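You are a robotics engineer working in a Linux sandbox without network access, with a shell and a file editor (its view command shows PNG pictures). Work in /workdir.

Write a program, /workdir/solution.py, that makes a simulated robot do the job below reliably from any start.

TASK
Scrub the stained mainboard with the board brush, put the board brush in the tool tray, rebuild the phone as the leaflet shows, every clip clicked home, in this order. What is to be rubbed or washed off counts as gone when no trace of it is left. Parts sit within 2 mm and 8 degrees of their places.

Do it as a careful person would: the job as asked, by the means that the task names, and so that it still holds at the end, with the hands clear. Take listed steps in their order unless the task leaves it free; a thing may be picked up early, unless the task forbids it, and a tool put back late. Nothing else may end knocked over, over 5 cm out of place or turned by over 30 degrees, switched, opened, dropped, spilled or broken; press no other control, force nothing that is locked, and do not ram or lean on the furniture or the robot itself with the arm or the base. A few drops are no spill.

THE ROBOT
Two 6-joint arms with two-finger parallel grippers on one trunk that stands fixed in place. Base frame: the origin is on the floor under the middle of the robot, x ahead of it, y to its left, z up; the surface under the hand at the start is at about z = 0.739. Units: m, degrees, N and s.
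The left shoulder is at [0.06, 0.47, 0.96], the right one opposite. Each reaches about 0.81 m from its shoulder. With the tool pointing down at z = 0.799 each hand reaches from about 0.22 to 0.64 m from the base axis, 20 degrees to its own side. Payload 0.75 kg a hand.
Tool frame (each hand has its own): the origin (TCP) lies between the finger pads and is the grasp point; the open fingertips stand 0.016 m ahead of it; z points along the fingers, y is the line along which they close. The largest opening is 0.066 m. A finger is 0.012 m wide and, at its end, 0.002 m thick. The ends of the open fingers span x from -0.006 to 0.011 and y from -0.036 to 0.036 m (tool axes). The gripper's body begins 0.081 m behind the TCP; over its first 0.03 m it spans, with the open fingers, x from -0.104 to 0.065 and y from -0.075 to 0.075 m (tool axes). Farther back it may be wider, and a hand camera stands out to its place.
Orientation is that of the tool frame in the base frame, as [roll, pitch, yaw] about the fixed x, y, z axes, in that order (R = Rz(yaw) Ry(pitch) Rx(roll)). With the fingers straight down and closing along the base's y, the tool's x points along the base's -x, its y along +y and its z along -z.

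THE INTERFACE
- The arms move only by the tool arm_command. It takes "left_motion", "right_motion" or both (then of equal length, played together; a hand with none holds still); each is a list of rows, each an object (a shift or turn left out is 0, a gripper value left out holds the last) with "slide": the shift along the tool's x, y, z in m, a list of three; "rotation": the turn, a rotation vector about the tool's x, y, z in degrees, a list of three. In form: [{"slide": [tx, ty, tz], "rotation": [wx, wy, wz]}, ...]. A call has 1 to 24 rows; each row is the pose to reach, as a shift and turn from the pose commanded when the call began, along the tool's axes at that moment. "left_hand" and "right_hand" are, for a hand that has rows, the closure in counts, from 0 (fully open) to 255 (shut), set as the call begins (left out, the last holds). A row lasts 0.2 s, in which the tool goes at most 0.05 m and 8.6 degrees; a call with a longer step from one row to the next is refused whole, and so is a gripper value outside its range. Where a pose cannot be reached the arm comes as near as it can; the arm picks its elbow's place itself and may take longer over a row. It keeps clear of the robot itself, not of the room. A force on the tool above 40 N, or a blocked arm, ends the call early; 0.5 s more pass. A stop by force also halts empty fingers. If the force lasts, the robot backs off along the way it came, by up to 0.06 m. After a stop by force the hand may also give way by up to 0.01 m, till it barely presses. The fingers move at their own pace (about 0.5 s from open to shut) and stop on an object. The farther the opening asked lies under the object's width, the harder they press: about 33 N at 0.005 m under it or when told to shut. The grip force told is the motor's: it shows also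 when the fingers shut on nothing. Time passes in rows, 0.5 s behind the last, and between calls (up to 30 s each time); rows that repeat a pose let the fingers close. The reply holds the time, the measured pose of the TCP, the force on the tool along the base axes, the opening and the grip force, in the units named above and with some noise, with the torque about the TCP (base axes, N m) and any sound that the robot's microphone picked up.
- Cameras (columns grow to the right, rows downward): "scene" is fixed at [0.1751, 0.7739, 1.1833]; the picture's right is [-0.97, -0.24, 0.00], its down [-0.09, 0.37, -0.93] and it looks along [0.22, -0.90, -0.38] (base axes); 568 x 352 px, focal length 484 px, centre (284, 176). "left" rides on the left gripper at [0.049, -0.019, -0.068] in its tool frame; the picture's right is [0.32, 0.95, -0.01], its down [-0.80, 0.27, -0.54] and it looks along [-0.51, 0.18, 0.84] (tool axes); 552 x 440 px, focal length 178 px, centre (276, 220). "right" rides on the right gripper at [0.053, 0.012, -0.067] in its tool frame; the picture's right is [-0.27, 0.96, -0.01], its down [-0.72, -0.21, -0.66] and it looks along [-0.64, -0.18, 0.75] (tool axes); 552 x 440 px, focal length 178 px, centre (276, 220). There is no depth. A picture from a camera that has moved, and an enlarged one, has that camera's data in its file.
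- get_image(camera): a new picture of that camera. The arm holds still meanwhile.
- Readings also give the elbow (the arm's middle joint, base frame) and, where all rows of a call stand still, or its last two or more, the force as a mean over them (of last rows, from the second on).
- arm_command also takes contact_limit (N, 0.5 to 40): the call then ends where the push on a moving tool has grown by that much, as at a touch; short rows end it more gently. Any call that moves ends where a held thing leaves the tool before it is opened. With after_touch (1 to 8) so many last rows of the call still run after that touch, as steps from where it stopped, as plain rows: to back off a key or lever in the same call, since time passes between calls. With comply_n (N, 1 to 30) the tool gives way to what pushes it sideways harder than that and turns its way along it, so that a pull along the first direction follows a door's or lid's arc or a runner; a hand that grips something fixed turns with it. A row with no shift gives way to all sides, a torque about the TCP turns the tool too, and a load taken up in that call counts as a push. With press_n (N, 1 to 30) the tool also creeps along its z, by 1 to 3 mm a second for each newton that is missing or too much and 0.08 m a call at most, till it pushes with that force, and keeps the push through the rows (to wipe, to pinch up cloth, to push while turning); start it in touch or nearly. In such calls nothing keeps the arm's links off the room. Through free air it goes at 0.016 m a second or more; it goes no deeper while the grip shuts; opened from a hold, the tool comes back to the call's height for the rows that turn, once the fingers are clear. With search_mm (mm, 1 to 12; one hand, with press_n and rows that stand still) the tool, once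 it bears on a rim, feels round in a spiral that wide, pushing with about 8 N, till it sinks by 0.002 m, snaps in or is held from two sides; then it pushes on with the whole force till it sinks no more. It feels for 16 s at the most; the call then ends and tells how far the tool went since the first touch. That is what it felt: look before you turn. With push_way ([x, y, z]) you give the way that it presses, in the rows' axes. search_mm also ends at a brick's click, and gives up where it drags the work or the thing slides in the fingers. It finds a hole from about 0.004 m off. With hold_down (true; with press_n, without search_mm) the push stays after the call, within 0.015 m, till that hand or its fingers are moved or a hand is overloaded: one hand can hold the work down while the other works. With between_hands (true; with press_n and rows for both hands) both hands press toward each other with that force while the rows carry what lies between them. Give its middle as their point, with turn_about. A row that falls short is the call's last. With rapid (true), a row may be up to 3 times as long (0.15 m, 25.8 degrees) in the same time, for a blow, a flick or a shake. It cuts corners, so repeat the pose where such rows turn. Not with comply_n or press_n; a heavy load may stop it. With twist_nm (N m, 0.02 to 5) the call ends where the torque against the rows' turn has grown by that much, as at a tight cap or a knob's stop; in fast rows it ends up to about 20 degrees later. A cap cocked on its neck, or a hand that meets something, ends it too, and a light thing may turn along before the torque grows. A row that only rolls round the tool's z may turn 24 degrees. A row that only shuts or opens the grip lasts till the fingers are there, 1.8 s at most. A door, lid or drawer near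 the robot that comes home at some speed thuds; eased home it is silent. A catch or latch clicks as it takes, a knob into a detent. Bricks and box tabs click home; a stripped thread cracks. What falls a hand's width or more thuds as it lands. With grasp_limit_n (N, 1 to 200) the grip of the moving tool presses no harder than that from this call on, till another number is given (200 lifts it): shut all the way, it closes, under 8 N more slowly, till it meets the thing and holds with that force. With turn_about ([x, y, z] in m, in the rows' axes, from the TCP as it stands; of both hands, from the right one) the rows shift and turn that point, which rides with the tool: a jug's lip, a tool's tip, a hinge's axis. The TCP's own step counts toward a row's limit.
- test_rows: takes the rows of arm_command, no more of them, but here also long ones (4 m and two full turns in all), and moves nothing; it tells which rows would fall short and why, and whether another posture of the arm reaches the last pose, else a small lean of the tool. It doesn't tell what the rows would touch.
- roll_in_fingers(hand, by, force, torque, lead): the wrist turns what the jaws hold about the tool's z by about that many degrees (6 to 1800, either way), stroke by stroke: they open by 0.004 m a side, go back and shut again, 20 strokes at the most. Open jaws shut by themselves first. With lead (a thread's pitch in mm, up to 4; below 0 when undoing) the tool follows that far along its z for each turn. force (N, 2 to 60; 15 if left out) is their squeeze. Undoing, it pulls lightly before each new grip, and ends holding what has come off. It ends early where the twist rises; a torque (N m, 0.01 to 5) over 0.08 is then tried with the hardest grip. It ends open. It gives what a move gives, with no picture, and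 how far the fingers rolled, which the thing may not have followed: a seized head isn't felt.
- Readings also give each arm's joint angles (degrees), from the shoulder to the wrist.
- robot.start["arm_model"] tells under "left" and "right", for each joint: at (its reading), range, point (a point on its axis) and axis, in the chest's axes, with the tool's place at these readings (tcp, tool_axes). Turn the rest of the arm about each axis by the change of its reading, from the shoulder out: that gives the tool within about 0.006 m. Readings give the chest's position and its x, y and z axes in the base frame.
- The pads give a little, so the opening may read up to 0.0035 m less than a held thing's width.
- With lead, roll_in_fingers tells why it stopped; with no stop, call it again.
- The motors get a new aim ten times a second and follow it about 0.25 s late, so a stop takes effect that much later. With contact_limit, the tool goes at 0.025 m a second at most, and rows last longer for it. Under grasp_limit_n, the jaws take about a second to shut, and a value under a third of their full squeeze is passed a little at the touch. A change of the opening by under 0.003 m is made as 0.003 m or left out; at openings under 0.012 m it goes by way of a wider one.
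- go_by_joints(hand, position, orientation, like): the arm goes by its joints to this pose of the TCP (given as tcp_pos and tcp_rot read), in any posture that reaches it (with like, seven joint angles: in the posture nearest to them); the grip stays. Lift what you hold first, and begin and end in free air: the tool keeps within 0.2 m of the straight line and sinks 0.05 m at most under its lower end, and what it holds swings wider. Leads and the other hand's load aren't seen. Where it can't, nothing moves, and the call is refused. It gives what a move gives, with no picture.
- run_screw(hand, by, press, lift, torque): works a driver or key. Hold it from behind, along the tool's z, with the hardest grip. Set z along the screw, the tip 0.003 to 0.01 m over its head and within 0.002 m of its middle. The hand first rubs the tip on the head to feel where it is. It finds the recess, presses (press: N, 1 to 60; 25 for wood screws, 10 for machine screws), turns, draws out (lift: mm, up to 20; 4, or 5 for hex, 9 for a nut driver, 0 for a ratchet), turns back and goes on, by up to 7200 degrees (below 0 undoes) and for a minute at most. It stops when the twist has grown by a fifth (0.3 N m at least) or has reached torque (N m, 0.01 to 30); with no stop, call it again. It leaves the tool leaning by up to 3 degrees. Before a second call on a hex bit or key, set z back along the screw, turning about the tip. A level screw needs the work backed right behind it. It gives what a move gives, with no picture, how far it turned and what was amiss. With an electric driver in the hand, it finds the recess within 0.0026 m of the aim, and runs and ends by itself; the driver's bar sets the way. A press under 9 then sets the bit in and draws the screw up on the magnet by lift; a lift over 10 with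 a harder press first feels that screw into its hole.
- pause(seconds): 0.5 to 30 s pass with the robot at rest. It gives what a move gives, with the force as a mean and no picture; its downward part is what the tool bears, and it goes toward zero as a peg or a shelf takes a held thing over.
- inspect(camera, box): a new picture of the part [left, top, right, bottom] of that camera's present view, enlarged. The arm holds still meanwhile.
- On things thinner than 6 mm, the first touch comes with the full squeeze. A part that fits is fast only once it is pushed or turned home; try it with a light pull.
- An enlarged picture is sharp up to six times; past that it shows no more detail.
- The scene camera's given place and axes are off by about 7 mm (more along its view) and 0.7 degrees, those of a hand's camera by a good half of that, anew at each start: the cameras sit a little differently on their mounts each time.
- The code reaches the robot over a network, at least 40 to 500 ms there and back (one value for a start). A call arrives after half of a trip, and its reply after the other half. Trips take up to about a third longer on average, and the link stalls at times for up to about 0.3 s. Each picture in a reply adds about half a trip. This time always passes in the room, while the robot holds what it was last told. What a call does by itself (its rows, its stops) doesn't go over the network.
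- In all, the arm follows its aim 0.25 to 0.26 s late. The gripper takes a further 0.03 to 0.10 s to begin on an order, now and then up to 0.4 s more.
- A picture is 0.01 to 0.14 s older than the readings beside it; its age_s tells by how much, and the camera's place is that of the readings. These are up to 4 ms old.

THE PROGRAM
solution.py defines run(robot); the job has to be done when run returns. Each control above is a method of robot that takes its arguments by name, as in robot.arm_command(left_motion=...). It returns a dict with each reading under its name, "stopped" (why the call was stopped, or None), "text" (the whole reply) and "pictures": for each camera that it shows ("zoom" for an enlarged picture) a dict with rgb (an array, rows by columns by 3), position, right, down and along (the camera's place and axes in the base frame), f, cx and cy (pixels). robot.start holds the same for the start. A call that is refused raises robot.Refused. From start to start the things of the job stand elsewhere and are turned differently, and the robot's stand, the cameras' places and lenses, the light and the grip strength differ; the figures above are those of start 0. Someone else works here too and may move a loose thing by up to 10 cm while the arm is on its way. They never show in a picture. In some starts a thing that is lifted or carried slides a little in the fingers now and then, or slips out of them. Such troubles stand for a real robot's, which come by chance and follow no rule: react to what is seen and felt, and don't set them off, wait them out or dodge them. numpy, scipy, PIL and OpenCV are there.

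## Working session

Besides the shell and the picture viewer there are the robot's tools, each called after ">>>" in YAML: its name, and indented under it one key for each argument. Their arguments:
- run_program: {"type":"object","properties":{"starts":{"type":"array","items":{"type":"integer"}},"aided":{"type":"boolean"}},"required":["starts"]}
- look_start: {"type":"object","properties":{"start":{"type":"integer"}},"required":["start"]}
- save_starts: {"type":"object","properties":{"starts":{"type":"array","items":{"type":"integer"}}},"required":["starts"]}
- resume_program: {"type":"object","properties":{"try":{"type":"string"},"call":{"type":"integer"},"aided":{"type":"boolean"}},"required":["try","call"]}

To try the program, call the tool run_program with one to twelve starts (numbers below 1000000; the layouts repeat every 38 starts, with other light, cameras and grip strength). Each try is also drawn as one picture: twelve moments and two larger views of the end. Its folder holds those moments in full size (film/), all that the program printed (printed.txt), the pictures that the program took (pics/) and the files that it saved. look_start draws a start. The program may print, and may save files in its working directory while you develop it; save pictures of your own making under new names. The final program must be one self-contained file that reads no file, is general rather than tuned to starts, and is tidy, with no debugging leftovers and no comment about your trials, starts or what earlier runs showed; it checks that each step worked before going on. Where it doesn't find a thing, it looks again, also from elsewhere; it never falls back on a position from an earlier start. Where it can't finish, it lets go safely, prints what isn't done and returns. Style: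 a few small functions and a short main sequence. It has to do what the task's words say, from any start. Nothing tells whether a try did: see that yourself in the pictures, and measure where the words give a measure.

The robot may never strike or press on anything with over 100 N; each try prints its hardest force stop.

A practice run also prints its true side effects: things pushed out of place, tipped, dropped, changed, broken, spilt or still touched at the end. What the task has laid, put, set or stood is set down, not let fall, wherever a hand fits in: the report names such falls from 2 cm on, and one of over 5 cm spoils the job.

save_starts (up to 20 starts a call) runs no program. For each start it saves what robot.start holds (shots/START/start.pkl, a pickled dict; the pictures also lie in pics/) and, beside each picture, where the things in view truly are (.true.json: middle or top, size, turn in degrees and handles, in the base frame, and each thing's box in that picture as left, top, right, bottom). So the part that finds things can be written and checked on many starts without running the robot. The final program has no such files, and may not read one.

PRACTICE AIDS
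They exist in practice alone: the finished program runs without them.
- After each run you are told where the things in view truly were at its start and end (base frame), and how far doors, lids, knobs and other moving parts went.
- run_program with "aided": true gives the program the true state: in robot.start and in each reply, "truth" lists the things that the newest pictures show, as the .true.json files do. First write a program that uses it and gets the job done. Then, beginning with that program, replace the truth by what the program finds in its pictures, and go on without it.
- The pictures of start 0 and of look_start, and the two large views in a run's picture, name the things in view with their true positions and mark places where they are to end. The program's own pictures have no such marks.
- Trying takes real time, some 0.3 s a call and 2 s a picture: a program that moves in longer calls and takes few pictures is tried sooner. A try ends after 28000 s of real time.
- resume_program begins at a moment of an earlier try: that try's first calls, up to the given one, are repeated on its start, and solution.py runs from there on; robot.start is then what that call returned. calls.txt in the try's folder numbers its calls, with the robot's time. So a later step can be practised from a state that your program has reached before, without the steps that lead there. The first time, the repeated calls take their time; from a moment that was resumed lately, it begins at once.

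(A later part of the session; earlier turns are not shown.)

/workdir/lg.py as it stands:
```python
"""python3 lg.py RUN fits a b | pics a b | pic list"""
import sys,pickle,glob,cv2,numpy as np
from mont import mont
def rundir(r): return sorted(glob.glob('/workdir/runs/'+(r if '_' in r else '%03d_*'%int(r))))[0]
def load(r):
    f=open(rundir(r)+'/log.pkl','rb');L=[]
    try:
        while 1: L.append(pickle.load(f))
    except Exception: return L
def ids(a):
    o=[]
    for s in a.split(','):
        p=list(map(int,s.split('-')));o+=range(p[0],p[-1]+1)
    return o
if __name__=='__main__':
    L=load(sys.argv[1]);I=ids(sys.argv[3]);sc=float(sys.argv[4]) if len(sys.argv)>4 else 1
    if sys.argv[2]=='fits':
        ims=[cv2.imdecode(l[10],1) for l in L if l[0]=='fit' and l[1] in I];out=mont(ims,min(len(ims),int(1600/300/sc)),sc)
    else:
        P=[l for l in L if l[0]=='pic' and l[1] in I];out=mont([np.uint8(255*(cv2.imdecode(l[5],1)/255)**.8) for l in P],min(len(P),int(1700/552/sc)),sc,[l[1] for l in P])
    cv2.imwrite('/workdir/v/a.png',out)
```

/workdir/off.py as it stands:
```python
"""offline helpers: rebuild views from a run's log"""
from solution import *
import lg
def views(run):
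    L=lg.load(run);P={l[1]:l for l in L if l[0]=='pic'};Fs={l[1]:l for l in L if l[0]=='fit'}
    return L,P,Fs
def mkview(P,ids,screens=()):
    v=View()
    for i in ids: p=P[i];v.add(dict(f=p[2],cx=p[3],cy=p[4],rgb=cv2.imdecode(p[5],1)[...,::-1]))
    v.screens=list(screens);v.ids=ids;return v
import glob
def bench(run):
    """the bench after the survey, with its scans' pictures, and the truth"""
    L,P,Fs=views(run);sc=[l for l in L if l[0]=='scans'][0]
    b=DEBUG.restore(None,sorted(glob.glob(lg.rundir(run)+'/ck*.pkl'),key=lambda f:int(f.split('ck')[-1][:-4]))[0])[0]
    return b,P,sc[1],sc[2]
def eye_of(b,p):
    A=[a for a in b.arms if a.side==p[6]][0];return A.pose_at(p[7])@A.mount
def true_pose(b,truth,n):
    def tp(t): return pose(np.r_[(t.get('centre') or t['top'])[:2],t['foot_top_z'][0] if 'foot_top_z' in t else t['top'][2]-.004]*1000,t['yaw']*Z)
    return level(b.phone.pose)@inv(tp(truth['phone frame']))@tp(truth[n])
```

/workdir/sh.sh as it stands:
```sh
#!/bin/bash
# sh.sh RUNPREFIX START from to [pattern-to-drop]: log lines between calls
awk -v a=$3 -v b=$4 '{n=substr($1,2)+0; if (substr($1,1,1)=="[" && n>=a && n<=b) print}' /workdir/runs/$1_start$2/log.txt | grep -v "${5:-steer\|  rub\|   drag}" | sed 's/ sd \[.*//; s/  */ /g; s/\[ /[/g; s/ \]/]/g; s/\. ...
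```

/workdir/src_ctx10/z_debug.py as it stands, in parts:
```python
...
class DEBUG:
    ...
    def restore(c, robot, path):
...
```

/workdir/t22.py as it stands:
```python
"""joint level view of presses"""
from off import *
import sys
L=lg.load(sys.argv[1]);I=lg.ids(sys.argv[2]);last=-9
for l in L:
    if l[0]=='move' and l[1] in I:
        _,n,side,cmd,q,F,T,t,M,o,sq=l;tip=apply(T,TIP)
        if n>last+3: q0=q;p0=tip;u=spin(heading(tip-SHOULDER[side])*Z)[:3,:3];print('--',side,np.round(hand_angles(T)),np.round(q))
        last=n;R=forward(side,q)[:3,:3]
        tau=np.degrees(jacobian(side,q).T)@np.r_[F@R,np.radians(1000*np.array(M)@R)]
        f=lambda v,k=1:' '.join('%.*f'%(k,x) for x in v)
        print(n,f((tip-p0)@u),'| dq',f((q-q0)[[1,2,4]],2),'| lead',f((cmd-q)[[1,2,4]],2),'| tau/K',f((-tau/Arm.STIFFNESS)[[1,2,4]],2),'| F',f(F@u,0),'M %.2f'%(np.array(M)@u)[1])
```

```bash
cd /workdir && cat >> off.py <<'E'
def ck(run,k):
    for f in sorted(glob.glob(lg.rundir(run)+'/ck*.pkl'),key=lambda f:int(f.split('ck')[-1][:-4])):
        b,kk=DEBUG.restore(None,f)
        if kk==k: return b
E
./sh.sh 040 79 2330 2390 'steer\|fit\|load' | head -5; ./sh.sh 040 87 1900 1950 'steer\|fit\|load' | head -4;  ./sh.sh 040 112 2210 2240 'steer\|fit\|load' | head -4; ./sh.sh 040 80 2400 2490 'steer\|load' | head -14; python3 t30.py 040 'cover|bezel|shield|ribbon'
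```

```text
[2332] INSPECT 313 link ribbon h78 score 0.93 like 0.44 [546.5 -210.9 7.6] off 18 tilt 82 yaw 176 true [454 -266.] 0 -94.0
[2338] INSPECT 314 link ribbon h280 score 1.13 like 0.62 [332.2 -0.4 1.8] off 0 tilt 32 yaw 87 true [454 -266.] 0 -94.0
[2344] INSPECT 315 link ribbon h78 score 1.09 like 0.62 [333.4 0.3 4.9] off 2 tilt 28 yaw 86 true [454 -266.] 0 -94.0
[2353] INSPECT 316 link ribbon h280 score 1.30 like 0.67 [703.4 8.8 30.8] off 19 tilt 16 yaw 99 true [454 -266.] 0 -94.0
[2359] INSPECT 317 link ribbon h78 score 1.14 like 0.69 [718.1 -15.3 17.2] off 28 tilt 6 yaw 86 true [454 -266.] 0 -94.0
[1901] touch right [-0.68 0.15 -0.37] height -0.43
[1902] CHECKPOINT 11 link ribbon cpu 217
[1911] INSPECT 280 link ribbon h280 score 1.22 like 0.66 [657.5 68.9 44.5] off 28 tilt 11 yaw 90 true [435 -250.] 0 108.0
[1917] INSPECT 281 link ribbon h280 score 1.23 like 0.64 [678.2 66.6 21.6] off 23 tilt 13 yaw 79 true [435 -250.] 0 108.0
[2215] MISFIT 395 fingerprint sensor q 0.78 c 0.00 [-0.5 0 0.1 0.5 0.2 21.] [-35.2 -0.1 8 26.] tilt 0
[2215] CHECKPOINT 14 back cover cpu 222
[2224] INSPECT 396 back cover h280 score 1.62 like 0.71 [605.7 -190 19.6] off 6 tilt 0 yaw 83 true [614 -186.] 0 83.0
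[2230] INSPECT 397 back cover h126 score 1.70 like 0.81 [606.8 -189.7 18.] off 1 tilt 0 yaw 83 true [614 -186.] 0 83.0
[2400] fit 388 l phone frame q 0.43 s 2.1 [0.55 -0.19 -0.57 -0.03 0.06 0.05]
[2400] MISFIT 389 fingerprint sensor q 0.73 c 0.00 [0 -0.1 0.5 0.6 -0 0.2] [-36.4 -0 8 57.] tilt 0
[2400] CHECKPOINT 14 back cover cpu 224
[2409] INSPECT 390 back cover h280 score 1.46 like 0.59 [659.1 -248.8 21.8] off 6 tilt 0 yaw -92 true [668 -247.] 0 -92.0
[2415] INSPECT 391 back cover h126 score 1.58 like 0.73 [659.5 -249.1 19.5] off 0 tilt 0 yaw -92 true [668 -247.] 0 -92.0
[2422] plan back cover right STOP [-2 30.] [-240 30.] 33.4 cost 11.4
[2426] fit 392 r back cover q 0.79 s 1.1 [-0.36 0.42 -0.37 -0.14 -0.24 -0.11]
[2430] fit 393 r back cover q 0.80 s 2.8 [0.48 0.26 -0.53 0.01 -0.28 -0.1]
[2433] fit 394 r back cover q 0.74 s 1.2 [0.27 -0.25 -0.52 0.03 -0.07 0.17]
[2441] fit 395 r back cover q 0.72 s 1.4 [0.2 -0.36 -0.41 0.06 0.08 0.12]
[2449] before [-0.27 0.49 0.18 0.88 0.52 1.17] low -1.58 [0 0.1 -0.6]
[2450] SHUT back cover 0.0 of 33.4
[2450] TROUBLE the fingers missed the back cover
[2459] INSPECT 396 back cover h126 score 1.55 like 0.72 [659.5 -249.1 19.5] off 0 tilt 0 yaw -91 true [668 -248.] 0 -91.0
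112 1789 link ribbon 5.1 of 6.0 lean20 D feel -0.27 low -0.76 y-0.2 mv -0.3 0.2 -1.5 L -0.4 -0.4 ok
112 1909 shield 31.6 of 32.4 lean5 S feel -1.00 low -0.66 y0.0 mv -1.0 -0.4 -1.6 L -0.4 -0.4 ok
112 1940 shield 32.0 of 32.4 lean0 D feel 0.36 low -0.83 y0.6 mv 1.2 -0.0 0.4 L -0.6 -0.6 +3 left the tool; the commanded p
112 1967 shield 31.6 of 32.4 lean-5 D feel -0.40 low 0.20 y-1.0 mv -0.1 -0.0 0.0 L -0.5 -0.5 +2 left the tool; the commanded p
112 1994 shield 0.0 of 32.4 lean16 D feel 0.21 low 0.06 y0.5 mv 0.5 0.1 0.3 L 0.0 0.0 +0 the fingers missed the board s
112 2018 shield 32.0 of 32.4 lean4 D feel -0.26 low -0.01 y-1.0 mv -0.1 0.2 -0.0 L -0.5 -0.6 ok
112 2367 camera bezel 0.8 of 19.0 lean5 S feel -0.90 low -0.29 y0.9 mv 1.5 -7.4 9.8 L -2.2 -0.4 +0 the fingers missed the camera 
76 1597 link ribbon 5.1 of 6.0 lean-4 D feel -0.07 low -0.36 y0.1 mv 1.5 -1.5 0.8 L -1.6 -0.2 ok
76 1699 shield 31.7 of 32.4 lean4 D feel -0.67 low -0.62 y0.1 mv 0.5 -0.4 0.2 L -1.4 -0.2 ok
76 2120 back cover 47.9 of 49.4 lean-11 D feel  low -1.65 y-0.9 mv 0.5 -0.1 -0.3 L -1.1 -0.3 +5 left the tool; the commanded p
76 2156 back cover 51.5 of 49.4 lean-9 D feel  low -1.62 y-0.4 mv -0.3 -0.7 -0.0 L -0.3 -0.4 ok
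76 2542 back cover 48.4 of 49.4 lean25 D feel  low -0.10 y-0.4 mv -1.3 -3.5 0.7 L -1.6 -0.4 ok
76 2706 camera bezel 33.3 of 33.9 lean10 D feel -0.59 low 0.21 y0.3 mv -0.7 -0.2 -0.2 L -1.0 -0.4 ok
77 1920 link ribbon 5.2 of 6.0 lean0 D feel 0.17 low -0.63 y-0.7 mv 0.4 -0.7 -0.0 L -0.4 -0.7 ok
77 2031 shield 31.6 of 32.4 lean-21 D feel 0.05 low -0.54 y0.4 mv -0.1 0.3 -0.4 L -0.8 -0.2 ok
77 2455 back cover 48.0 of 49.4 lean-24 D feel  low -1.52 y-0.1 mv 0.2 0.8 0.6 L -1.6 -0.5 +29 the back cover is not to be se
77 2561 back cover 48.0 of 49.4 lean20 D feel  low 0.09 y0.2 mv -0.7 -0.5 -1.0 L -0.2 -1.6 +30 the back cover is not to be se
77 2628 back cover 31.6 of 33.4 lean24 D feel  low -0.08 y-0.3 mv -1.0 3.3 0.7 L -1.4 -0.9 +44 the back cover is not to be se
77 2705 back cover 31.6 of 33.4 lean26 D feel  low -0.42 y0.3 mv 0.7 -1.1 0.2 L -1.5 -0.8 +40 the back cover is not to be se
77 2780 back cover 0.0 of 33.4 lean25 D feel  low 0.19 y0.5 mv 0.3 0.3 0.7 L -2.5 -0.2 +0 the fingers missed the back co
77 2816 camera bezel 33.2 of 33.9 lean-31 D feel 0.02 low 0.06 y0.2 mv -0.7 -0.2 1.6 L -1.5 -0.5 +13 the phone frame is not where i
77 2858 camera bezel 33.2 of 33.9 lean-30 D feel -0.55 low -0.12 y-0.7 mv 0.0 1.9 -0.0 L -0.7 -0.2 +5 left the tool; the commanded p
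77 2887 camera bezel 33.2 of 33.9 lean30 D feel  low 0.29 y0.4 mv -0.2 -0.3 0.1 L -1.3 -0.5 +12 the phone frame is not where i
77 2930 camera bezel 18.4 of 19.0 lean-25 D feel -0.80 low 0.13 y-1.1 mv 0.1 -0.8 0.2 L -0.5 -0.3 +5 left the tool; the commanded p
77 2986 camera bezel 0.0 of 19.0 lean-37 S feel 1.02 low 0.37 y-12.1 mv -3.5 2.0 -0.1 L 0.4 -0.2 +0 the fingers missed the camera 
77 3023 camera bezel 32.8 of 33.9 lean-35 S feel -0.73 low 0.49 y-1.6 mv 0.0 -0.0 -0.0 L -0.5 -0.3 ok
77 3056 camera bezel 33.2 of 33.9 lean50 S feel -0.21 low -0.02 y1.6 mv -0.1 1.1 -0.0 L -0.5 -0.3 ok
79 2492 shield 31.7 of 32.4 lean11 S feel -0.10 low -0.76 y-0.4 mv -0.9 0.5 -0.1 L -0.4 -0.3 ok
79 2526 shield 31.7 of 32.4 lean34 D feel 0.22 low 0.20 y2.5 mv 0.3 1.6 0.3 L -0.5 -0.3 +27 the board shield is not to be 
79 2582 shield 31.7 of 32.4 lean35 D feel -0.13 low -0.12 y2.7 mv 0.4 2.9 0.2 L -0.6 -0.5 +44 the board shield is not to be 
79 2655 shield 0.0 of 32.4 lean35 D feel 0.43 low -0.13 y0.9 mv 0.2 -2.3 0.4 L 0.0 0.0 +0 the fingers missed the board s
79 2687 shield 31.5 of 32.4 lean35 D feel 0.48 low 0.07 y2.5 mv 0.2 0.2 -0.0 L -0.5 -0.5 +2 left the tool; the commanded p
79 2722 shield 31.5 of 32.4 lean0 S feel -0.08 low 0.07 y1.1 mv -0.1 -0.0 -0.1 L -0.6 -0.4 +2 left the tool; the commanded p
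79 2755 shield 31.7 of 32.4 lean-10 S feel 0.20 low -0.06 y-0.2 mv 0.2 2.6 -0.3 L -0.5 -0.5 ok
79 2787 shield 31.7 of 32.4 lean35 D feel -0.50 low -0.12 y-1.1 mv -0.5 1.6 0.1 L -0.5 -0.4 ok
79 3054 back cover 47.8 of 49.4 lean28 D feel  low -1.26 y-1.1 mv -0.0 -1.3 -1.8 L -1.3 -0.5 +5 the back cover is not to be se
79 3105 back cover 48.1 of 49.4 lean29 D feel  low -0.96 y-0.1 mv -0.5 -0.9 -0.3 L -1.4 -0.5 ok
79 3225 camera bezel 18.2 of 19.0 lean29 D feel -0.31 low 0.12 y0.0 mv 0.0 -0.1 0.5 L -1.1 -0.7 ok
80 1831 link ribbon 5.1 of 6.0 lean25 D feel -0.33 low -0.53 y-0.7 mv 0.9 0.2 -2.3 L -0.5 -0.5 ok
80 1998 shield 0.0 of 32.4 lean5 S feel 7.64 low -0.70 y-0.1 mv 0.2 1.6 1.5 L -2.1 -0.6 +0 the fingers missed the board s
80 2034 shield 31.7 of 32.4 lean1 S feel 7.97 low -0.83 y-0.0 mv -0.4 0.7 -0.1 L -0.3 -0.6 ok
80 2063 shield 31.5 of 32.4 lean25 D feel 0.16 low 0.07 y-0.6 mv -0.2 0.3 0.0 L -0.2 -0.2 +49 the board shield is not to be 
80 2139 shield 31.5 of 32.4 lean25 D feel 0.26 low 0.07 y0.5 mv 0.1 2.7 -0.1 L -0.3 -0.2 +39 the board shield is not to be 
80 2207 shield 31.7 of 32.4 lean25 D feel 0.58 low 0.06 y0.5 mv -0.6 1.6 -0.0 L -0.3 -0.3 ok
80 2450 back cover 0.0 of 33.4 lean29 S feel  low -1.58 y0.5 mv 2.2 0.6 4.1 L -1.3 -0.7 +0 the fingers missed the back co
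80 2519 back cover 31.5 of 33.4 lean-30 S feel  low -1.30 y-0.2 mv -0.3 0.4 0.2 L -1.3 -0.6 ok
80 2613 camera bezel 18.2 of 19.0 lean10 S feel -1.11 low 0.18 y1.1 mv 0.1 -0.0 -0.4 L -0.5 -0.6 ok
80 2644 camera bezel 33.3 of 33.9 lean29 D feel -0.37 low 0.21 y-0.9 mv 0.7 1.9 0.1 L -0.3 -0.3 ok
80 2996 camera bezel 33.3 of 33.9 lean30 D feel  low 0.45 y-0.7 mv -0.6 0.2 0.8 L -1.6 -0.6 ok
80 3271 camera bezel 33.1 of 33.9 lean35 D feel  low 0.11 y-0.4 mv -0.2 0.5 0.1 L -1.8 -0.7 ok
80 3450 camera bezel 33.1 of 33.9 lean36 D feel  low 0.24 y-0.4 mv 0.3 1.1 0.2 L -1.5 -0.6 ok
80 3736 camera bezel 33.3 of 33.9 lean34 D feel  low 0.48 y0.4 mv -2.5 -0.3 -2.4 L -1.3 -0.6 ok
81 3292 link ribbon 5.0 of 6.0 lean-9 D feel -0.26 low -0.50 y0.5 mv -2.2 2.2 -2.5 L -0.2 -0.5 ok
81 3648 shield 31.9 of 32.4 lean15 D feel -0.88 low -0.63 y-0.4 mv 1.5 0.9 0.3 L -0.8 -0.5 +17 the board shield is not to be 
81 3693 shield 31.7 of 32.4 lean15 D feel -0.07 low 0.13 y-0.2 mv 0.6 1.3 -0.1 L -0.2 -0.6 +3 left the tool; the commanded p
81 3721 shield 0.0 of 32.4 lean22 D feel -0.20 low 0.23 y0.0 mv -0.7 -0.4 -0.5 L 0.0 0.0 +0 the fingers missed the board s
81 3759 shield 31.9 of 32.4 lean5 S feel -0.85 low 0.24 y-1.4 mv -0.1 -0.2 -0.0 L -0.3 -0.1 ok
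81 3790 shield 31.7 of 32.4 lean14 D feel 0.26 low 0.07 y-0.2 mv 1.2 2.4 0.0 L -0.3 -0.3 +2 left the tool; the commanded p
81 3817 shield 0.0 of 32.4 lean22 D feel 0.10 low -0.05 y0.1 mv 0.4 -3.4 -0.5 L 0.0 0.0 +0 the fingers missed the board s
81 3852 shield 31.9 of 32.4 lean0 S feel -0.80 low 0.12 y-4.3 mv -0.6 0.0 -0.0 L -0.3 -0.1 ok
81 3883 shield 31.7 of 32.4 lean21 D feel 0.26 low 0.01 y-0.6 mv 0.5 2.0 0.2 L -0.1 -0.8 ok
81 4147 back cover 31.7 of 33.4 lean19 D feel  low -0.26 y-0.1 mv -0.3 -5.5 -0.4 L 0.3 -0.3 +3 left the tool; the commanded p
81 4205 back cover 48.1 of 49.4 lean-1 S feel  low 0.03 y-0.7 mv 0.4 0.1 0.3 L -1.2 0.3 +2 left the tool; the commanded p
81 4263 back cover 0.0 of 33.4 lean16 D feel  low 0.25 y-0.2 mv -0.0 0.1 -0.0 L 0.0 0.0 +0 the fingers missed the back co
81 4318 back cover 48.2 of 49.4 lean-1 S feel  low -0.08 y1.9 mv -1.6 -2.9 -0.4 L 0.3 -0.2 ok
81 4356 back cover 31.7 of 33.4 lean15 D feel -1.08 low 0.01 y2.8 mv -0.4 1.6 0.1 L -0.0 -0.4 +17 left the tool; the commanded p
81 4447 back cover 31.9 of 33.4 lean21 D feel  low -0.56 y-0.1 mv 0.2 -0.0 0.8 L -2.4 -0.7 +43 the back cover is not to be se
81 4520 back cover 31.7 of 33.4 lean15 D feel -0.75 low 0.13 y0.3 mv -0.4 -0.8 0.1 L -0.3 -0.7 +26 the back cover is not to be se
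81 4589 camera bezel 33.3 of 33.9 lean25 D feel -0.77 low 0.02 y1.1 mv 0.5 -0.3 -0.1 L -1.0 0.1 ok
81 4926 camera bezel 33.1 of 33.9 lean24 D feel  low 0.33 y-0.1 mv -0.3 -0.1 -0.6 L -1.6 -0.7 ok
81 5295 camera bezel 32.9 of 33.9 lean26 D feel  low 0.58 y-0.1 mv 1.3 0.3 0.7 L -1.4 -0.7 ok
81 5653 camera bezel 33.1 of 33.9 lean27 D feel  low -0.15 y0.9 mv -0.1 -0.7 -0.1 L -1.4 -0.9 ok
81 5976 camera bezel 33.1 of 33.9 lean27 D feel  low 0.09 y0.9 mv -0.9 -0.1 -0.4 L -1.7 -0.8 ok
86 2431 link ribbon 5.0 of 6.0 lean5 D feel -0.84 low -0.23 y0.4 mv 1.5 -0.8 0.7 L -1.9 -0.3 ok
86 2533 shield 31.7 of 32.4 lean15 D feel -1.37 low -0.55 y0.2 mv -0.0 0.7 0.0 L -1.2 -0.3 ok
86 2837 back cover 48.1 of 49.4 lean26 D feel  low -1.28 y0.3 mv -0.6 -0.2 -0.6 L -1.5 -0.0 ok
86 2966 camera bezel 33.4 of 33.9 lean-30 D feel -1.37 low -0.14 y-0.4 mv 0.0 0.0 0.0 L -1.5 -0.3 ok
87 2049 shield 32.0 of 32.4 lean-30 D feel -0.65 low -0.40 y0.2 mv -1.2 -0.1 -1.8 L -0.4 -0.5 ok
87 2345 back cover 48.0 of 49.4 lean-30 D feel  low -0.77 y-0.4 mv 0.1 -0.0 -0.1 L -1.4 -0.5 +4 the back cover is not to be se
87 2420 back cover 48.0 of 49.4 lean14 D feel -0.54 low -0.00 y2.9 mv 1.8 -0.3 0.0 L -0.2 -0.5 +66 the back cover is not to be se
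87 2516 back cover 48.0 of 49.4 lean15 D feel -0.33 low -0.01 y2.7 mv 0.1 1.0 -0.1 L -0.3 -0.4 +65 the back cover is not to be se
87 2612 back cover 48.0 of 49.4 lean15 D feel -0.30 low 0.16 y1.4 mv 0.1 0.0 -0.1 L -0.4 -0.4 ok
87 2733 camera bezel 33.2 of 33.9 lean0 S feel -0.71 low -0.10 y-0.4 mv 1.4 0.1 2.1 L -2.4 -0.5 ok
87 2764 camera bezel 18.0 of 19.0 lean25 D feel 0.00 low 0.11 y0.1 mv 0.4 0.3 -0.1 L -0.5 -0.5 ok
89 2679 link ribbon 5.0 of 6.0 lean-4 D feel -0.43 low -0.18 y0.1 mv -0.4 1.1 -1.0 L -0.4 -0.3 ok
89 2814 shield 31.5 of 32.4 lean10 D feel -1.42 low -0.71 y0.5 mv 0.3 -1.5 0.1 L -0.3 -0.3 ok
89 3109 back cover 48.3 of 49.4 lean14 D feel  low -1.94 y-0.3 mv 1.2 -0.7 -1.4 L -0.6 -0.2 ok
89 3223 camera bezel 18.0 of 19.0 lean11 D feel 7.72 low -0.41 y1.3 mv 0.5 -2.8 1.9 L -2.1 -0.1 ok
90 2184 link ribbon 5.1 of 6.0 lean-16 D feel 0.09 low -0.41 y0.4 mv 0.6 -1.6 -0.0 L -1.1 -0.4 ok
90 2284 shield 31.7 of 32.4 lean-20 D feel -0.45 low -0.47 y1.2 mv 1.2 -1.2 1.2 L -2.1 -0.7 +37 the board shield is not to be 
90 2348 shield 31.5 of 32.4 lean-20 D feel 0.10 low -0.09 y-0.6 mv 0.2 -1.0 -0.3 L -0.5 -0.0 ok
90 2610 back cover 31.5 of 33.4 lean10 S feel  low -0.93 y0.6 mv -0.5 4.9 -0.3 L 0.2 -0.5 ok
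90 2650 back cover 31.7 of 33.4 lean26 D feel 0.31 low -0.39 y-0.4 mv -0.2 0.9 0.1 L -0.2 0.3 +44 the back cover is not to be se
90 2752 back cover 0.0 of 33.4 lean-25 D feel  low 0.72 y-0.1 mv -0.4 0.0 0.6 L -1.5 -0.2 +0 the fingers missed the back co
90 2792 back cover 0.0 of 49.4 lean34 D feel  low 0.26 y-0.4 mv 1.4 -0.2 1.9 L -1.6 -0.8 +0 the fingers missed the back co
90 2843 back cover 0.8 of 49.4 lean-30 D feel  low 0.49 y0.3 mv -2.0 -2.7 7.6 L 0.0 0.0 +0 the fingers missed the back co
90 2892 back cover 48.1 of 49.4 lean34 D feel  low 0.45 y1.0 mv -1.3 -0.9 -2.6 L -0.3 -1.2 ok
90 3036 camera bezel 33.3 of 33.9 lean31 D feel 0.14 low -0.03 y0.5 mv -0.5 -0.1 -0.2 L -1.3 -0.2 +13 the phone frame is not where i
90 3082 camera bezel 33.3 of 33.9 lean29 D feel -1.85 low 0.01 y-0.3 mv 0.3 1.1 -0.1 L -0.4 -0.1 +13 the phone frame is not where i
90 3262 camera bezel 33.3 of 33.9 lean30 D feel -3.12 low -2.93 y-0.0 mv 0.0 1.5 0.2 L -0.3 -0.1 +12 the phone frame is not where i
90 3307 camera bezel 33.3 of 33.9 lean30 D feel -3.12 low -2.96 y0.6 mv -0.1 3.6 -0.1 L -0.3 -0.2 +13 the phone frame is not where i
90 3354 camera bezel 33.3 of 33.9 lean29 D feel -3.43 low -3.38 y-0.2 mv 0.2 -2.1 -0.0 L -0.3 -0.2 +5 the camera bezel does not come
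90 3396 camera bezel 33.1 of 33.9 lean30 D feel -3.42 low -3.28 y-0.0 mv -0.2 2.2 0.0 L -0.3 -0.2 +13 the phone frame is not where i
96 2464 link ribbon 5.1 of 6.0 lean-15 D feel -0.48 low -0.31 y0.4 mv 0.3 0.5 -0.1 L -1.2 -0.4 ok
96 2567 shield 31.7 of 32.4 lean-25 D feel -0.85 low -0.61 y0.3 mv 0.0 0.0 0.0 L -1.3 -0.4 ok
96 2846 back cover 48.0 of 49.4 lean-16 D feel  low -1.48 y-0.5 mv -0.5 -0.6 0.6 L -2.3 -0.5 +28 the back cover is not to be se
96 2907 back cover 0.0 of 49.4 lean11 D feel  low 0.31 y0.1 mv 2.0 -0.3 4.2 L 0.0 0.0 +0 the fingers missed the back co
96 2938 back cover 0.0 of 33.4 lean16 D feel  low 0.80 y-0.2 mv 0.6 -0.7 0.6 L -1.3 -0.5 +0 the fingers missed the back co
96 2973 back cover 0.0 of 33.4 lean10 D feel  low 0.43 y-0.7 mv 0.4 1.9 3.6 L -2.4 -0.5 +0 the fingers missed the back co
96 3003 back cover 0.0 of 49.4 lean-16 D feel  low 0.21 y-0.0 mv -0.1 -0.6 2.1 L -2.4 -0.5 +0 the fingers missed the back co
96 3035 back cover 0.0 of 33.4 lean-15 D feel  low 0.10 y-0.9 mv 1.3 2.3 1.0 L -2.4 -0.6 +0 the fingers missed the back co
96 3074 camera bezel 33.3 of 33.9 lean20 D feel -0.01 low 0.15 y0.2 mv -0.9 -1.3 -0.2 L -1.8 -0.4 +12 the phone frame is not where i
96 3115 camera bezel 33.0 of 33.9 lean20 D feel 0.63 low 0.25 y0.1 mv -0.4 -1.2 -0.1 L -0.3 -0.3 +12 the phone frame is not where i
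96 3158 camera bezel 18.2 of 19.0 lean5 D feel -0.03 low 0.01 y0.3 mv -0.3 1.0 -0.1 L -0.3 -0.3 +12 the phone frame is not where i
96 3198 camera bezel 18.2 of 19.0 lean4 D feel -0.69 low 0.16 y0.1 mv 0.4 3.3 0.1 L -0.3 -0.3 +14 the phone frame is not where i
96 3241 camera bezel 18.2 of 19.0 lean5 D feel -0.53 low -0.05 y-0.2 mv -0.1 -1.4 0.0 L -0.3 -0.4 +12 the phone frame is not where i
96 3280 camera bezel 18.2 of 19.0 lean4 D feel -0.58 low 0.07 y0.6 mv 0.2 3.2 -0.0 L -0.3 -0.2 +13 the phone frame is not where i
97 6926 link ribbon 5.0 of 6.0 lean10 D feel -0.05 low -0.66 y-0.3 mv 1.1 -1.7 1.5 L -2.0 -0.4 ok
97 7057 shield 0.3 of 32.4 lean2 S feel -1.19 low -0.82 y-0.1 mv 0.2 -0.7 2.3 L 0.0 0.0 +0 the fingers missed the board s
97 7093 shield 31.8 of 32.4 lean-21 S feel -1.19 low -0.54 y-0.0 mv 0.0 2.0 -1.5 L -0.4 -0.4 ok
97 7127 shield 31.8 of 32.4 lean0 S feel -0.33 low -0.08 y0.2 mv 0.1 -1.3 -0.1 L -0.3 -0.3 ok
97 7162 shield 31.8 of 32.4 lean0 S feel -0.02 low -0.05 y0.3 mv 0.2 1.8 -0.2 L -0.6 0.1 ok
97 7196 shield 31.8 of 32.4 lean0 S feel -0.17 low -0.00 y0.3 mv -0.8 1.9 0.1 L -0.3 -0.4 +4 left the tool; the commanded p
97 7231 shield 31.5 of 32.4 lean0 S feel -0.07 low -0.05 y-0.3 mv -0.4 2.2 -0.2 L -0.4 -0.3 ok
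97 7267 shield 31.8 of 32.4 lean-1 S feel -0.24 low -0.09 y0.6 mv 0.6 -2.8 -0.1 L -0.5 -0.0 ok
97 7303 shield 31.8 of 32.4 lean0 S feel -0.27 low -0.02 y-0.1 mv 0.6 2.3 -0.1 L -0.3 -0.4 ok
97 7340 shield 31.8 of 32.4 lean-1 S feel -0.23 low 0.09 y0.4 mv 1.0 1.6 0.1 L -0.4 -0.3 ok
97 7374 shield 31.8 of 32.4 lean0 S feel -0.23 low -0.19 y-0.7 mv 0.4 2.2 -0.0 L -0.4 -0.4 +2 left the tool; the commanded p
97 7411 shield 31.8 of 32.4 lean0 S feel -0.74 low -0.11 y4.2 mv 1.0 0.9 -0.1 L -0.7 -0.3 ok
97 7447 shield 31.5 of 32.4 lean40 D feel 0.08 low 0.07 y-1.5 mv -0.0 -0.9 0.2 L -0.4 -0.7 +2 left the tool; the commanded p
97 7483 shield 31.8 of 32.4 lean-34 D feel 0.74 low -0.04 y3.1 mv -0.0 -0.2 -0.0 L -0.4 -0.6 ok
97 7878 back cover 0.0 of 33.4 lean25 S feel  low -1.40 y-0.1 mv -0.1 1.0 0.9 L -1.4 -0.4 +0 the fingers missed the back co
97 7955 back cover 31.5 of 33.4 lean25 S feel  low -0.78 y0.4 mv -0.2 0.4 -0.5 L -1.7 -0.5 ok
97 7993 back cover 17.0 of 49.4 lean-30 D feel -1.09 low 0.53 y0.5 mv -0.6 0.0 1.4 L -1.2 -0.4 +3 the back cover left the tool
97 8021 back cover 48.0 of 49.4 lean29 D feel -0.68 low -0.07 y-1.6 mv 0.2 2.8 -0.6 L -0.3 -0.4 ok
97 8308 back cover 48.0 of 49.4 lean35 D feel  low 0.55 y-0.5 mv 0.1 -0.3 0.1 L -1.3 -0.6 ok
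97 8623 back cover 0.0 of 49.4 lean-34 D feel  low 0.49 y1.0 mv 0.3 -2.0 0.6 L -1.5 -0.7 +0 the fingers missed the back co
97 8668 camera bezel 18.0 of 19.0 lean-40 D feel -0.79 low 0.20 y0.0 mv 1.0 1.0 2.3 L -2.3 -0.7 +13 the phone frame is not where i
97 8716 camera bezel 18.0 of 19.0 lean-39 D feel  low 0.07 y-0.8 mv -0.7 1.4 0.6 L -1.6 -0.7 +13 the phone frame is not where i
97 8789 camera bezel 18.0 of 19.0 lean-39 D feel  low 0.52 y0.8 mv -0.4 -0.1 0.3 L -1.4 -0.7 +12 the phone frame is not where i
```

```bash
cd /workdir && ./sh.sh 040 87 2345 2490 'steer\|phone frame q 0.[4-9]' | head -32; ./sh.sh 040 80 2063 2115 'steer' | head -20
```

```text
[2345] SHUT back cover 48.0 of 49.4
[2346] fit 354 r back cover held q 0.80 s 2.5 [-1.06 -0.48 -0.26 -0.09 0.02 -0.08]
[2347] rose 20.3
[2349] load 0.83 0.83
[2349] fit 355 r back cover held q 0.83 s 7.1 [0.07 0.2 -1.46 0.15 1.46 0.27]
[2349] TROUBLE the back cover is not to be seen in the fingers
[2363] INSPECT 356 back cover h126 score 1.60 like 0.75 [323.5 77.9 1.4] off 5 tilt 1 yaw -90 true [323 83.] 0 -89.0
[2363] plan back cover left direct [-90 15.] [-84 15.] 49.4 cost 0.6
[2370] fit 357 l back cover q 0.38 s 4.6 [-8.75 -1.22 -0.16 -0.03 -0.08 -3.32]
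[2374] fit 358 l back cover q 0.34 s 4.1 [-4.63 -1.21 1.05 -0.08 0.01 -0.12]
[2374] TROUBLE the back cover is not where it was
[2383] INSPECT 359 back cover h126 score 0.83 like 0.42 [322.1 98 0.1] off 16 tilt 2 yaw 87 true [325 137.] 0 -93.0
[2396] INSPECT 360 back cover h280 score 1.58 like 0.74 [323.5 131.4 0.3] off 2 tilt 0 yaw -94 true [325 137.] 0 -93.0
[2402] INSPECT 361 back cover h126 score 1.62 like 0.78 [324.3 132.2 0.6] off 1 tilt 1 yaw -93 true [325 137.] 0 -93.0
[2402] plan back cover left direct [-93 15.] [-84 15.] 49.4 cost 0.8
[2406] fit 362 l back cover q 0.86 s 2.0 [-0.94 0.95 1.19 0.3 -0.34 0.14]
[2410] fit 363 l back cover q 0.86 s 1.4 [-0.73 0.51 0.95 -0.02 0.04 -0.05]
[2413] fit 364 l back cover q 0.86 s 1.6 [-0.74 0.97 0.41 0.05 0.08 0.01]
[2417] FEEL back cover -0.54 lean 14 left [-4.4 4.4 10.5]
[2419] fit 365 l back cover q 0.86 s 1.5 [-0.75 1.01 0.76 0.08 0 0.01]
[2419] before [-0.38 2.94 0.21 -0.53 0.86 -0.02] low -0.00 [-4.1 4.4 6.5]
[2420] SHUT back cover 48.0 of 49.4
[2422] fit 366 l back cover held q 0.86 s 1.7 [-0.95 -0.45 0.64 -0.29 0.15 -0.04]
[2423] rose 20.1
[2425] load 0.86 0.86
[2425] fit 367 l back cover held q 0.86 s 1.5 [-0.81 -0.1 0.54 0.07 -0.26 0.04]
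[2429] fit 368 l phone frame q 0.47 s 2.2 [-3.43 -0.31 0.27 -0.12 0.02 -0.16]
[2433] fit 369 l phone frame q 0.57 s 2.7 [-0.2 0.02 -0.2 0.1 -0.12 0.05]
[2437] load 0.85 0.85
[2437] fit 370 l back cover held q 0.85 s 1.6 [-0.94 -0.13 0.54 -0.06 0.18 -0.06]
[2437] fit 371 l phone frame q 0.67 s 1.2 [-0.24 -0.18 0.5 0.01 -0 -0.02]
[2449] load 0.84 0.84
[2063] SHUT board shield 31.5 of 32.4
[2064] fit 324 l board shield held q 0.61 s 3.1 [-0.12 1.53 0.09 -0.44 0.4 0.95]
[2065] rose 19.3
[2067] load 0.66 0.67
[2067] fit 325 l board shield held q 0.66 s 2.9 [-0.06 -0.76 0.45 1.14 -0.39 -0.04]
[2071] fit 326 l phone frame q 0.47 s 1.2 [-0.86 2.01 -0.32 -0 0.05 0.06]
[2075] fit 327 l phone frame q 0.54 s 2.2 [-0.14 -0.22 0.16 -0.11 -0.15 -0.05]
[2079] load 0.83 0.83
[2079] fit 328 l board shield held q 0.83 s 3.0 [0.05 -0.55 0.29 -1.36 0.01 0.02]
[2079] fit 329 l phone frame q 0.46 s 2.5 [0.38 0.01 0.45 -0.04 -0.11 0.09]
[2112] load 0.77 0.80
[2112] fit 330 l board shield held q 0.77 s 10.3 [0.11 0.13 1.38 0.87 0.17 -0.55]
[2112] TROUBLE the board shield is not to be seen in the fingers
```

```bash
cd /workdir && P='steer\|  fit\|load\|before\|rose\|FEEL\|   drag\|INSPECT'; for a in "76 2690 2800" "89 3200 3300" "79 3200 3320" "86 2950 3150" "87 2750 2850"; do echo "== $a"; W=150 ./sh.sh 040 $a "$P" | head -16; done
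```

```text
== 76 2690 2800
[2706] SHUT bezel 33.3 of 33.9
[2728] hover [-0.41 -0.56 3.93 1.34 0.11 -0.18] [6.2 7.7 -5.8]
[2739] hover [-0.2 0 2.47 2.07 -0.09 0.16] [1.6 1.7 -5.2]
[2753] MISFIT 463 bezel q 0.82 c 0.00 [0.3 -0.5 1.7 0.4 0.1 0.2] [-56 21.5 12 1.] tilt 0
[2771] touch right [0.58 -0.49 1.92] height 1.83
[2774] TEXT ['heard: snap']
[2775] press [52 12.] [-0.13 -0.09 -2.23] 7:-0.4/11 12:-1.0/16 17:-2.2/22C 22:-2.2/28C
[2789] MISFIT 469 bezel q 0.86 c 0.00 [0.2 -0.1 0.4 0.4 0 0.2] [-56 21.5 10 1.] tilt 0
[2792] CHECKPOINT end
[2792] END selfie [-66.1 6.9 3 90.] tilt 0 want [-67 6.5 3.4]
[2792] END coin motor [-67.2 -23.5 3 -18.] tilt 0 want [-67 -24 3.4]
[2792] END earpiece [-67 -7.9 3 -180.] tilt 0 want [-67 -8 3.4]
[2792] END wide [-47.5 22.1 3 -90.] tilt 0 want [-48 22 3.4]
[2792] END main [-63.1 22.3 3 -180.] tilt 0 want [-63.5 22 3.4]
[2792] END mainboard [-29.2 -0.5 3 0.] tilt 0 want [-29.65 0 3.4]
[2792] END loudspeaker [63.8 18.2 3 179.] tilt 0 want [62.7 18.4 3.4]
== 89 3200 3300
[3223] SHUT bezel 18.0 of 19.0
[3244] hover [-0.28 0.12 2.61 -0.47 0.59 -0.21] [2.2 1.6 -1.5]
[3258] MISFIT 498 bezel q 0.84 c 0.00 [-0.3 -0 1 -0.3 -0.2 -0.2] [-56.4 22.1 12 -1.] tilt 0
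[3273] touch right [-0.66 -0.62 1.] height 0.94
[3276] TEXT ['heard: snap']
[3277] press [43 12.] [-0.14 -0.14 -1.67] 7:-0.4/12 12:-0.7/17 17:-1.5/21C 22:-1.7/28C
[3292] MISFIT 504 bezel q 0.85 c 0.00 [0 0.1 -0.1 -0.2 -0.2 -0.4] [-56.4 22.1 10 -1.] tilt 0
[3295] CHECKPOINT end
[3295] END selfie [-67.3 6.4 3 0.] tilt 0 want [-67 6.5 3.4]
[3295] END coin motor [-67.3 -24.4 3 -117.] tilt 0 want [-67 -24 3.4]
[3295] END earpiece [-66.1 -7.9 3 0.] tilt 0 want [-67 -8 3.4]
[3295] END wide [-48.3 22.2 3 -90.] tilt 0 want [-48 22 3.4]
[3295] END main [-63.5 21.5 3 180.] tilt 0 want [-63.5 22 3.4]
[3295] END mainboard [-28.7 -0.1 3 0.] tilt 0 want [-29.65 0 3.4]
[3295] END loudspeaker [63 18.8 3 -1.] tilt 0 want [62.7 18.4 3.4]
[3295] END charging board [63.4 -13.4 3 0.] tilt 0 want [62.8 -14.3 3.4]
== 79 3200 3320
[3204] plan bezel right direct [-266 30.] [36 30.] 19.0 cost 1.9
[3225] SHUT bezel 18.2 of 19.0
[3259] hover [0.4 -0.07 3.39 0.15 1.4 -0.06] [6.9 5 -4.9]
[3277] MISFIT 478 bezel q 0.85 c 0.00 [0.3 0.1 1.3 -0.2 -0.3 -0.1] [-55.2 22.8 11 179.] tilt 0
[3290] touch right [0.5 0.69 1.76] height 1.62
[3293] TEXT ['heard: snap']
[3294] press [36 35.] [-0.12 -0.71 -1.53] 7:-0.3/10 12:-0.7/17 17:-1.6/21C 22:-1.5/25C
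[3312] MISFIT 484 bezel q 0.86 c 0.00 [0.1 0.1 0.1 -0.3 -0.4 -1.7] [-55.7 22 10 177.] tilt 0
[3315] CHECKPOINT end
[3315] END selfie [-68.3 6.4 3 90.] tilt 0 want [-67 6.5 3.4]
[3315] END coin motor [-67 -24.2 3 -112.] tilt 0 want [-67 -24 3.4]
[3315] END earpiece [-68.3 -7.2 3 0.] tilt 0 want [-67 -8 3.4]
[3315] END wide [-47.1 21.9 3 -90.] tilt 0 want [-48 22 3.4]
[3315] END main [-63.8 22.8 3 178.] tilt 0 want [-63.5 22 3.4]
[3315] END mainboard [-29.2 -1 3 0.] tilt 0 want [-29.65 0 3.4]
[3315] END loudspeaker [62.3 17.7 3 180.] tilt 0 want [62.7 18.4 3.4]
== 86 2950 3150
[2966] SHUT bezel 33.4 of 33.9
[3007] hover [0.67 0.12 3.98 1.12 0.23 -0.02] [11.2 15.7 -5.7]
[3023] hover [0.23 0.18 2.99 1.18 -0.06 0.01] [10.9 15.4 -6.1]
[3037] MISFIT 467 bezel q 0.85 c 0.00 [-0.1 -0.2 1.3 0.5 0.1 -0.1] [-56 22.1 11 179.] tilt 0
[3052] touch right [-0.41 -0.55 1.67] height 1.59
[3054] TEXT ['heard: snap']
[3055] press [55 26.] [-0.5 -0.09 -1.6] 7:-0.3/11 12:-1.5/15C 17:-1.6/20C
[3069] MISFIT 473 bezel q 0.88 c 0.00 [-0 0.1 0 0.7 -0.3 -10.8] [-56 22.1 10 169.] tilt 0
[3085] touch right [-1.61 -0.12 0.29] height 0.26
[3100] MISFIT 479 bezel q 0.88 c 0.00 [-0.1 0.1 -0 0.7 -0.3 -10.8] [-56 22.1 10 169.] tilt 0
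[3114] touch right [-1.18 -0.47 0.01] height -0.11
[3129] MISFIT 485 bezel q 0.88 c 0.00 [-0.1 0.1 -0 0.7 -0.4 -10.8] [-56 22.1 10 169.] tilt 0
[3147] touch right [-0.34 -1.81 -0.09] height -0.26
== 87 2750 2850
[2764] SHUT bezel 18.0 of 19.0
[2787] hover [-0.38 0.29 3.06 0.14 -0.8 0.12] [-6.4 5.8 2.7]
[2801] MISFIT 437 bezel q 0.89 c 0.00 [0.3 0.3 1.4 0.4 0.1 1.8] [-56 22 11 -179.] tilt 0
[2815] touch left [-1.1 0.09 1.37] height 1.26
[2817] TEXT ['heard: snap']
[2818] press [-38 20.] [-0.08 0.62 -1.34] 7:-0.5/12 12:-1.3/15C 17:-1.3/21C
[2832] MISFIT 443 bezel q 0.30 c 0.00 [2.2 -3.1 0.4 0.1 0 23.4] [-55 21.9 10 -130.] tilt 0
[2832] TROUBLE the bezel is not at its seat
[2847] MISFIT 447 bezel q 0.31 c 0.00 [1.9 -2.4 0.3 -0.5 -0.3 29.] [-55 21.9 10 -130.] tilt 0
[2847] TROUBLE the bezel is not at its seat
```

```bash
cd /workdir && P='steer\|  fit\|load\|before\|rose\|FEEL\|   drag\|INSPECT\|hover\|touch\|TEXT'; for a in "80 2640 2780" "81 4580 4700" "76 2150 2680" ; do echo "== $a"; W=150 ./sh.sh 040 $a "$P" | head -7; done; echo; grep -h -A0 'MISFIT.*\(shield\|cover\|ribbon\)\|press.*C' runs/040*/log.txt | grep -B2 -A0 'MISFIT.*\(shield\|cover\|ribbon\)' | grep -B1 -A1 'press.*C' | grep -v '^--' | sed 's/  */ /g; s/\[ /[/g; s/ [0-9]*s\]/]/; s/ q .* c 0\...//; s/MISFIT [0-9]* //; s/board //' | awk '/press/{getline n; if (n ~ /shield|cover|ribbon/) {split(p,a,"[][]");split(n,b,"[][]"); sub(/^[^p]*press/,"",$0); print a[3], a[6], "|", $0, "|", b[6]}; p=n; next} {p=$0}' | cut -c1-170; python3 t22.py 040_start87 2814-2820 2>&1 | head
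```

```text
== 80 2640 2780
[2644] SHUT bezel 33.3 of 33.9
[2689] MISFIT 430 bezel q 0.79 c 0.00 [0.6 -0.3 -0.2 0.9 0.5 -0.1] [-55.4 21.6 10 180.] tilt 1
[2710] press [-36 30.] [0.24 -0.61 -1.32] 7:-0.5/13 12:-0.9/18 17:-1.0/24 22:-1.2/27 27:-1.3/32
[2724] MISFIT 436 bezel q 0.81 c 0.00 [2.3 -0.1 -0.2 0.9 0.7 -4.2] [-53.5 22.3 10 176.] tilt 1
[2761] MISFIT 442 bezel q 0.82 c 0.00 [1.9 1.3 -0.2 0.6 0.7 -10.3] [-53.9 23.2 10 170.] tilt 1
== 81 4580 4700
[4589] SHUT bezel 33.3 of 33.9
[4636] MISFIT 650 bezel q 0.71 c 0.00 [-0.3 -0.9 -0.4 0.5 1 -0.1] [-55.9 20.7 9 180.] tilt 1
[4656] press [42 23.] [1.51 -0.11 -1.03] 7:-0.2/12 12:-0.4/18 17:-0.5/23 22:-0.8/28 27:-1.0/35
[4670] MISFIT 656 bezel q 0.73 c 0.00 [-0.3 -0.1 -0.5 0.2 0.8 -0.] [-55.2 21.4 9 180.] tilt 1
[4687] press [42 25.] [0.94 0.17 -1.07] 7:-0.4/10 12:-0.6/15 17:-0.8/21 22:-0.8/27 27:-1.1/32
== 76 2150 2680
[2156] SHUT back cover 51.5 of 49.4
[2229] MISFIT 361 back cover q 0.84 c 0.00 [-0.2 0 -0.7 0.2 -0.8 -0.] [0.6 -0.8 9 -2.] tilt 0
[2247] press [34 12.] [0.32 -0.5 -0.85] 7:-0.2/10 12:-0.5/18 17:-0.7/24 22:-0.8/29 27:-0.9/33
[2261] MISFIT 367 back cover q 0.84 c 0.00 [-0.4 0.1 -0.7 -0.6 -0.3 -0.] [0.6 -0.8 9 -2.] tilt 0
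[2280] press [33 12.] [0.39 0.18 -0.61] 7:-0.2/11 12:-0.4/17 17:-0.5/22 22:-0.6/28 27:-0.6/32
[2294] MISFIT 373 back cover q 0.84 c 0.00 [-0.1 0.1 -1.1 -0.5 -0.3 -0.] [0.6 -0.8 9 -2.] tilt 0
[2314] press [48 12.] [0.07 -0.19 -0.73] 7:-0.2/13 12:-0.5/18 17:-0.6/25 22:-0.7/28 27:-0.7/34

-- left [-38.  20.] [44. 55. 57. -3. 49. 11.]
2814 0.0 0.0 0.0 | dq 0.00 0.00 0.00 | lead -0.16 -0.34 -0.51 | tau/K 0.53 -0.28 -1.25 | F -11 0 6 M 0.13
2815 0.5 -0.2 -0.0 | dq 0.01 0.02 -0.18 | lead -0.08 -0.40 0.13 | tau/K 0.98 0.31 -0.22 | F -4 -1 7 M 0.05
2816 0.9 -0.2 -0.5 | dq 0.06 0.05 -0.37 | lead 0.65 -0.01 0.37 | tau/K 2.30 1.35 0.99 | F 4 1 13 M 0.20
2817 0.3 0.3 -1.3 | dq 0.16 -0.04 -0.17 | lead 1.41 0.53 0.43 | tau/K 2.33 0.78 -0.31 | F -8 0 16 M -0.12
2818 0.3 0.5 -1.3 | dq 0.18 -0.07 -0.16 | lead 2.24 1.00 0.68 | tau/K 3.32 1.40 0.22 | F -6 0 21 M -0.05
2819 0.4 -0.1 -1.1 | dq 0.19 -0.16 -0.04 | lead -1.68 -0.42 -0.32 | tau/K -0.03 0.07 0.23 | F 2 1 -1 M -0.06
2820 1.9 -0.9 14.0 | dq -1.07 -0.66 1.43 | lead -2.37 -0.97 -0.21 | tau/K -1.04 -0.55 -0.27 | F -0 1 -6 M -0.14
```

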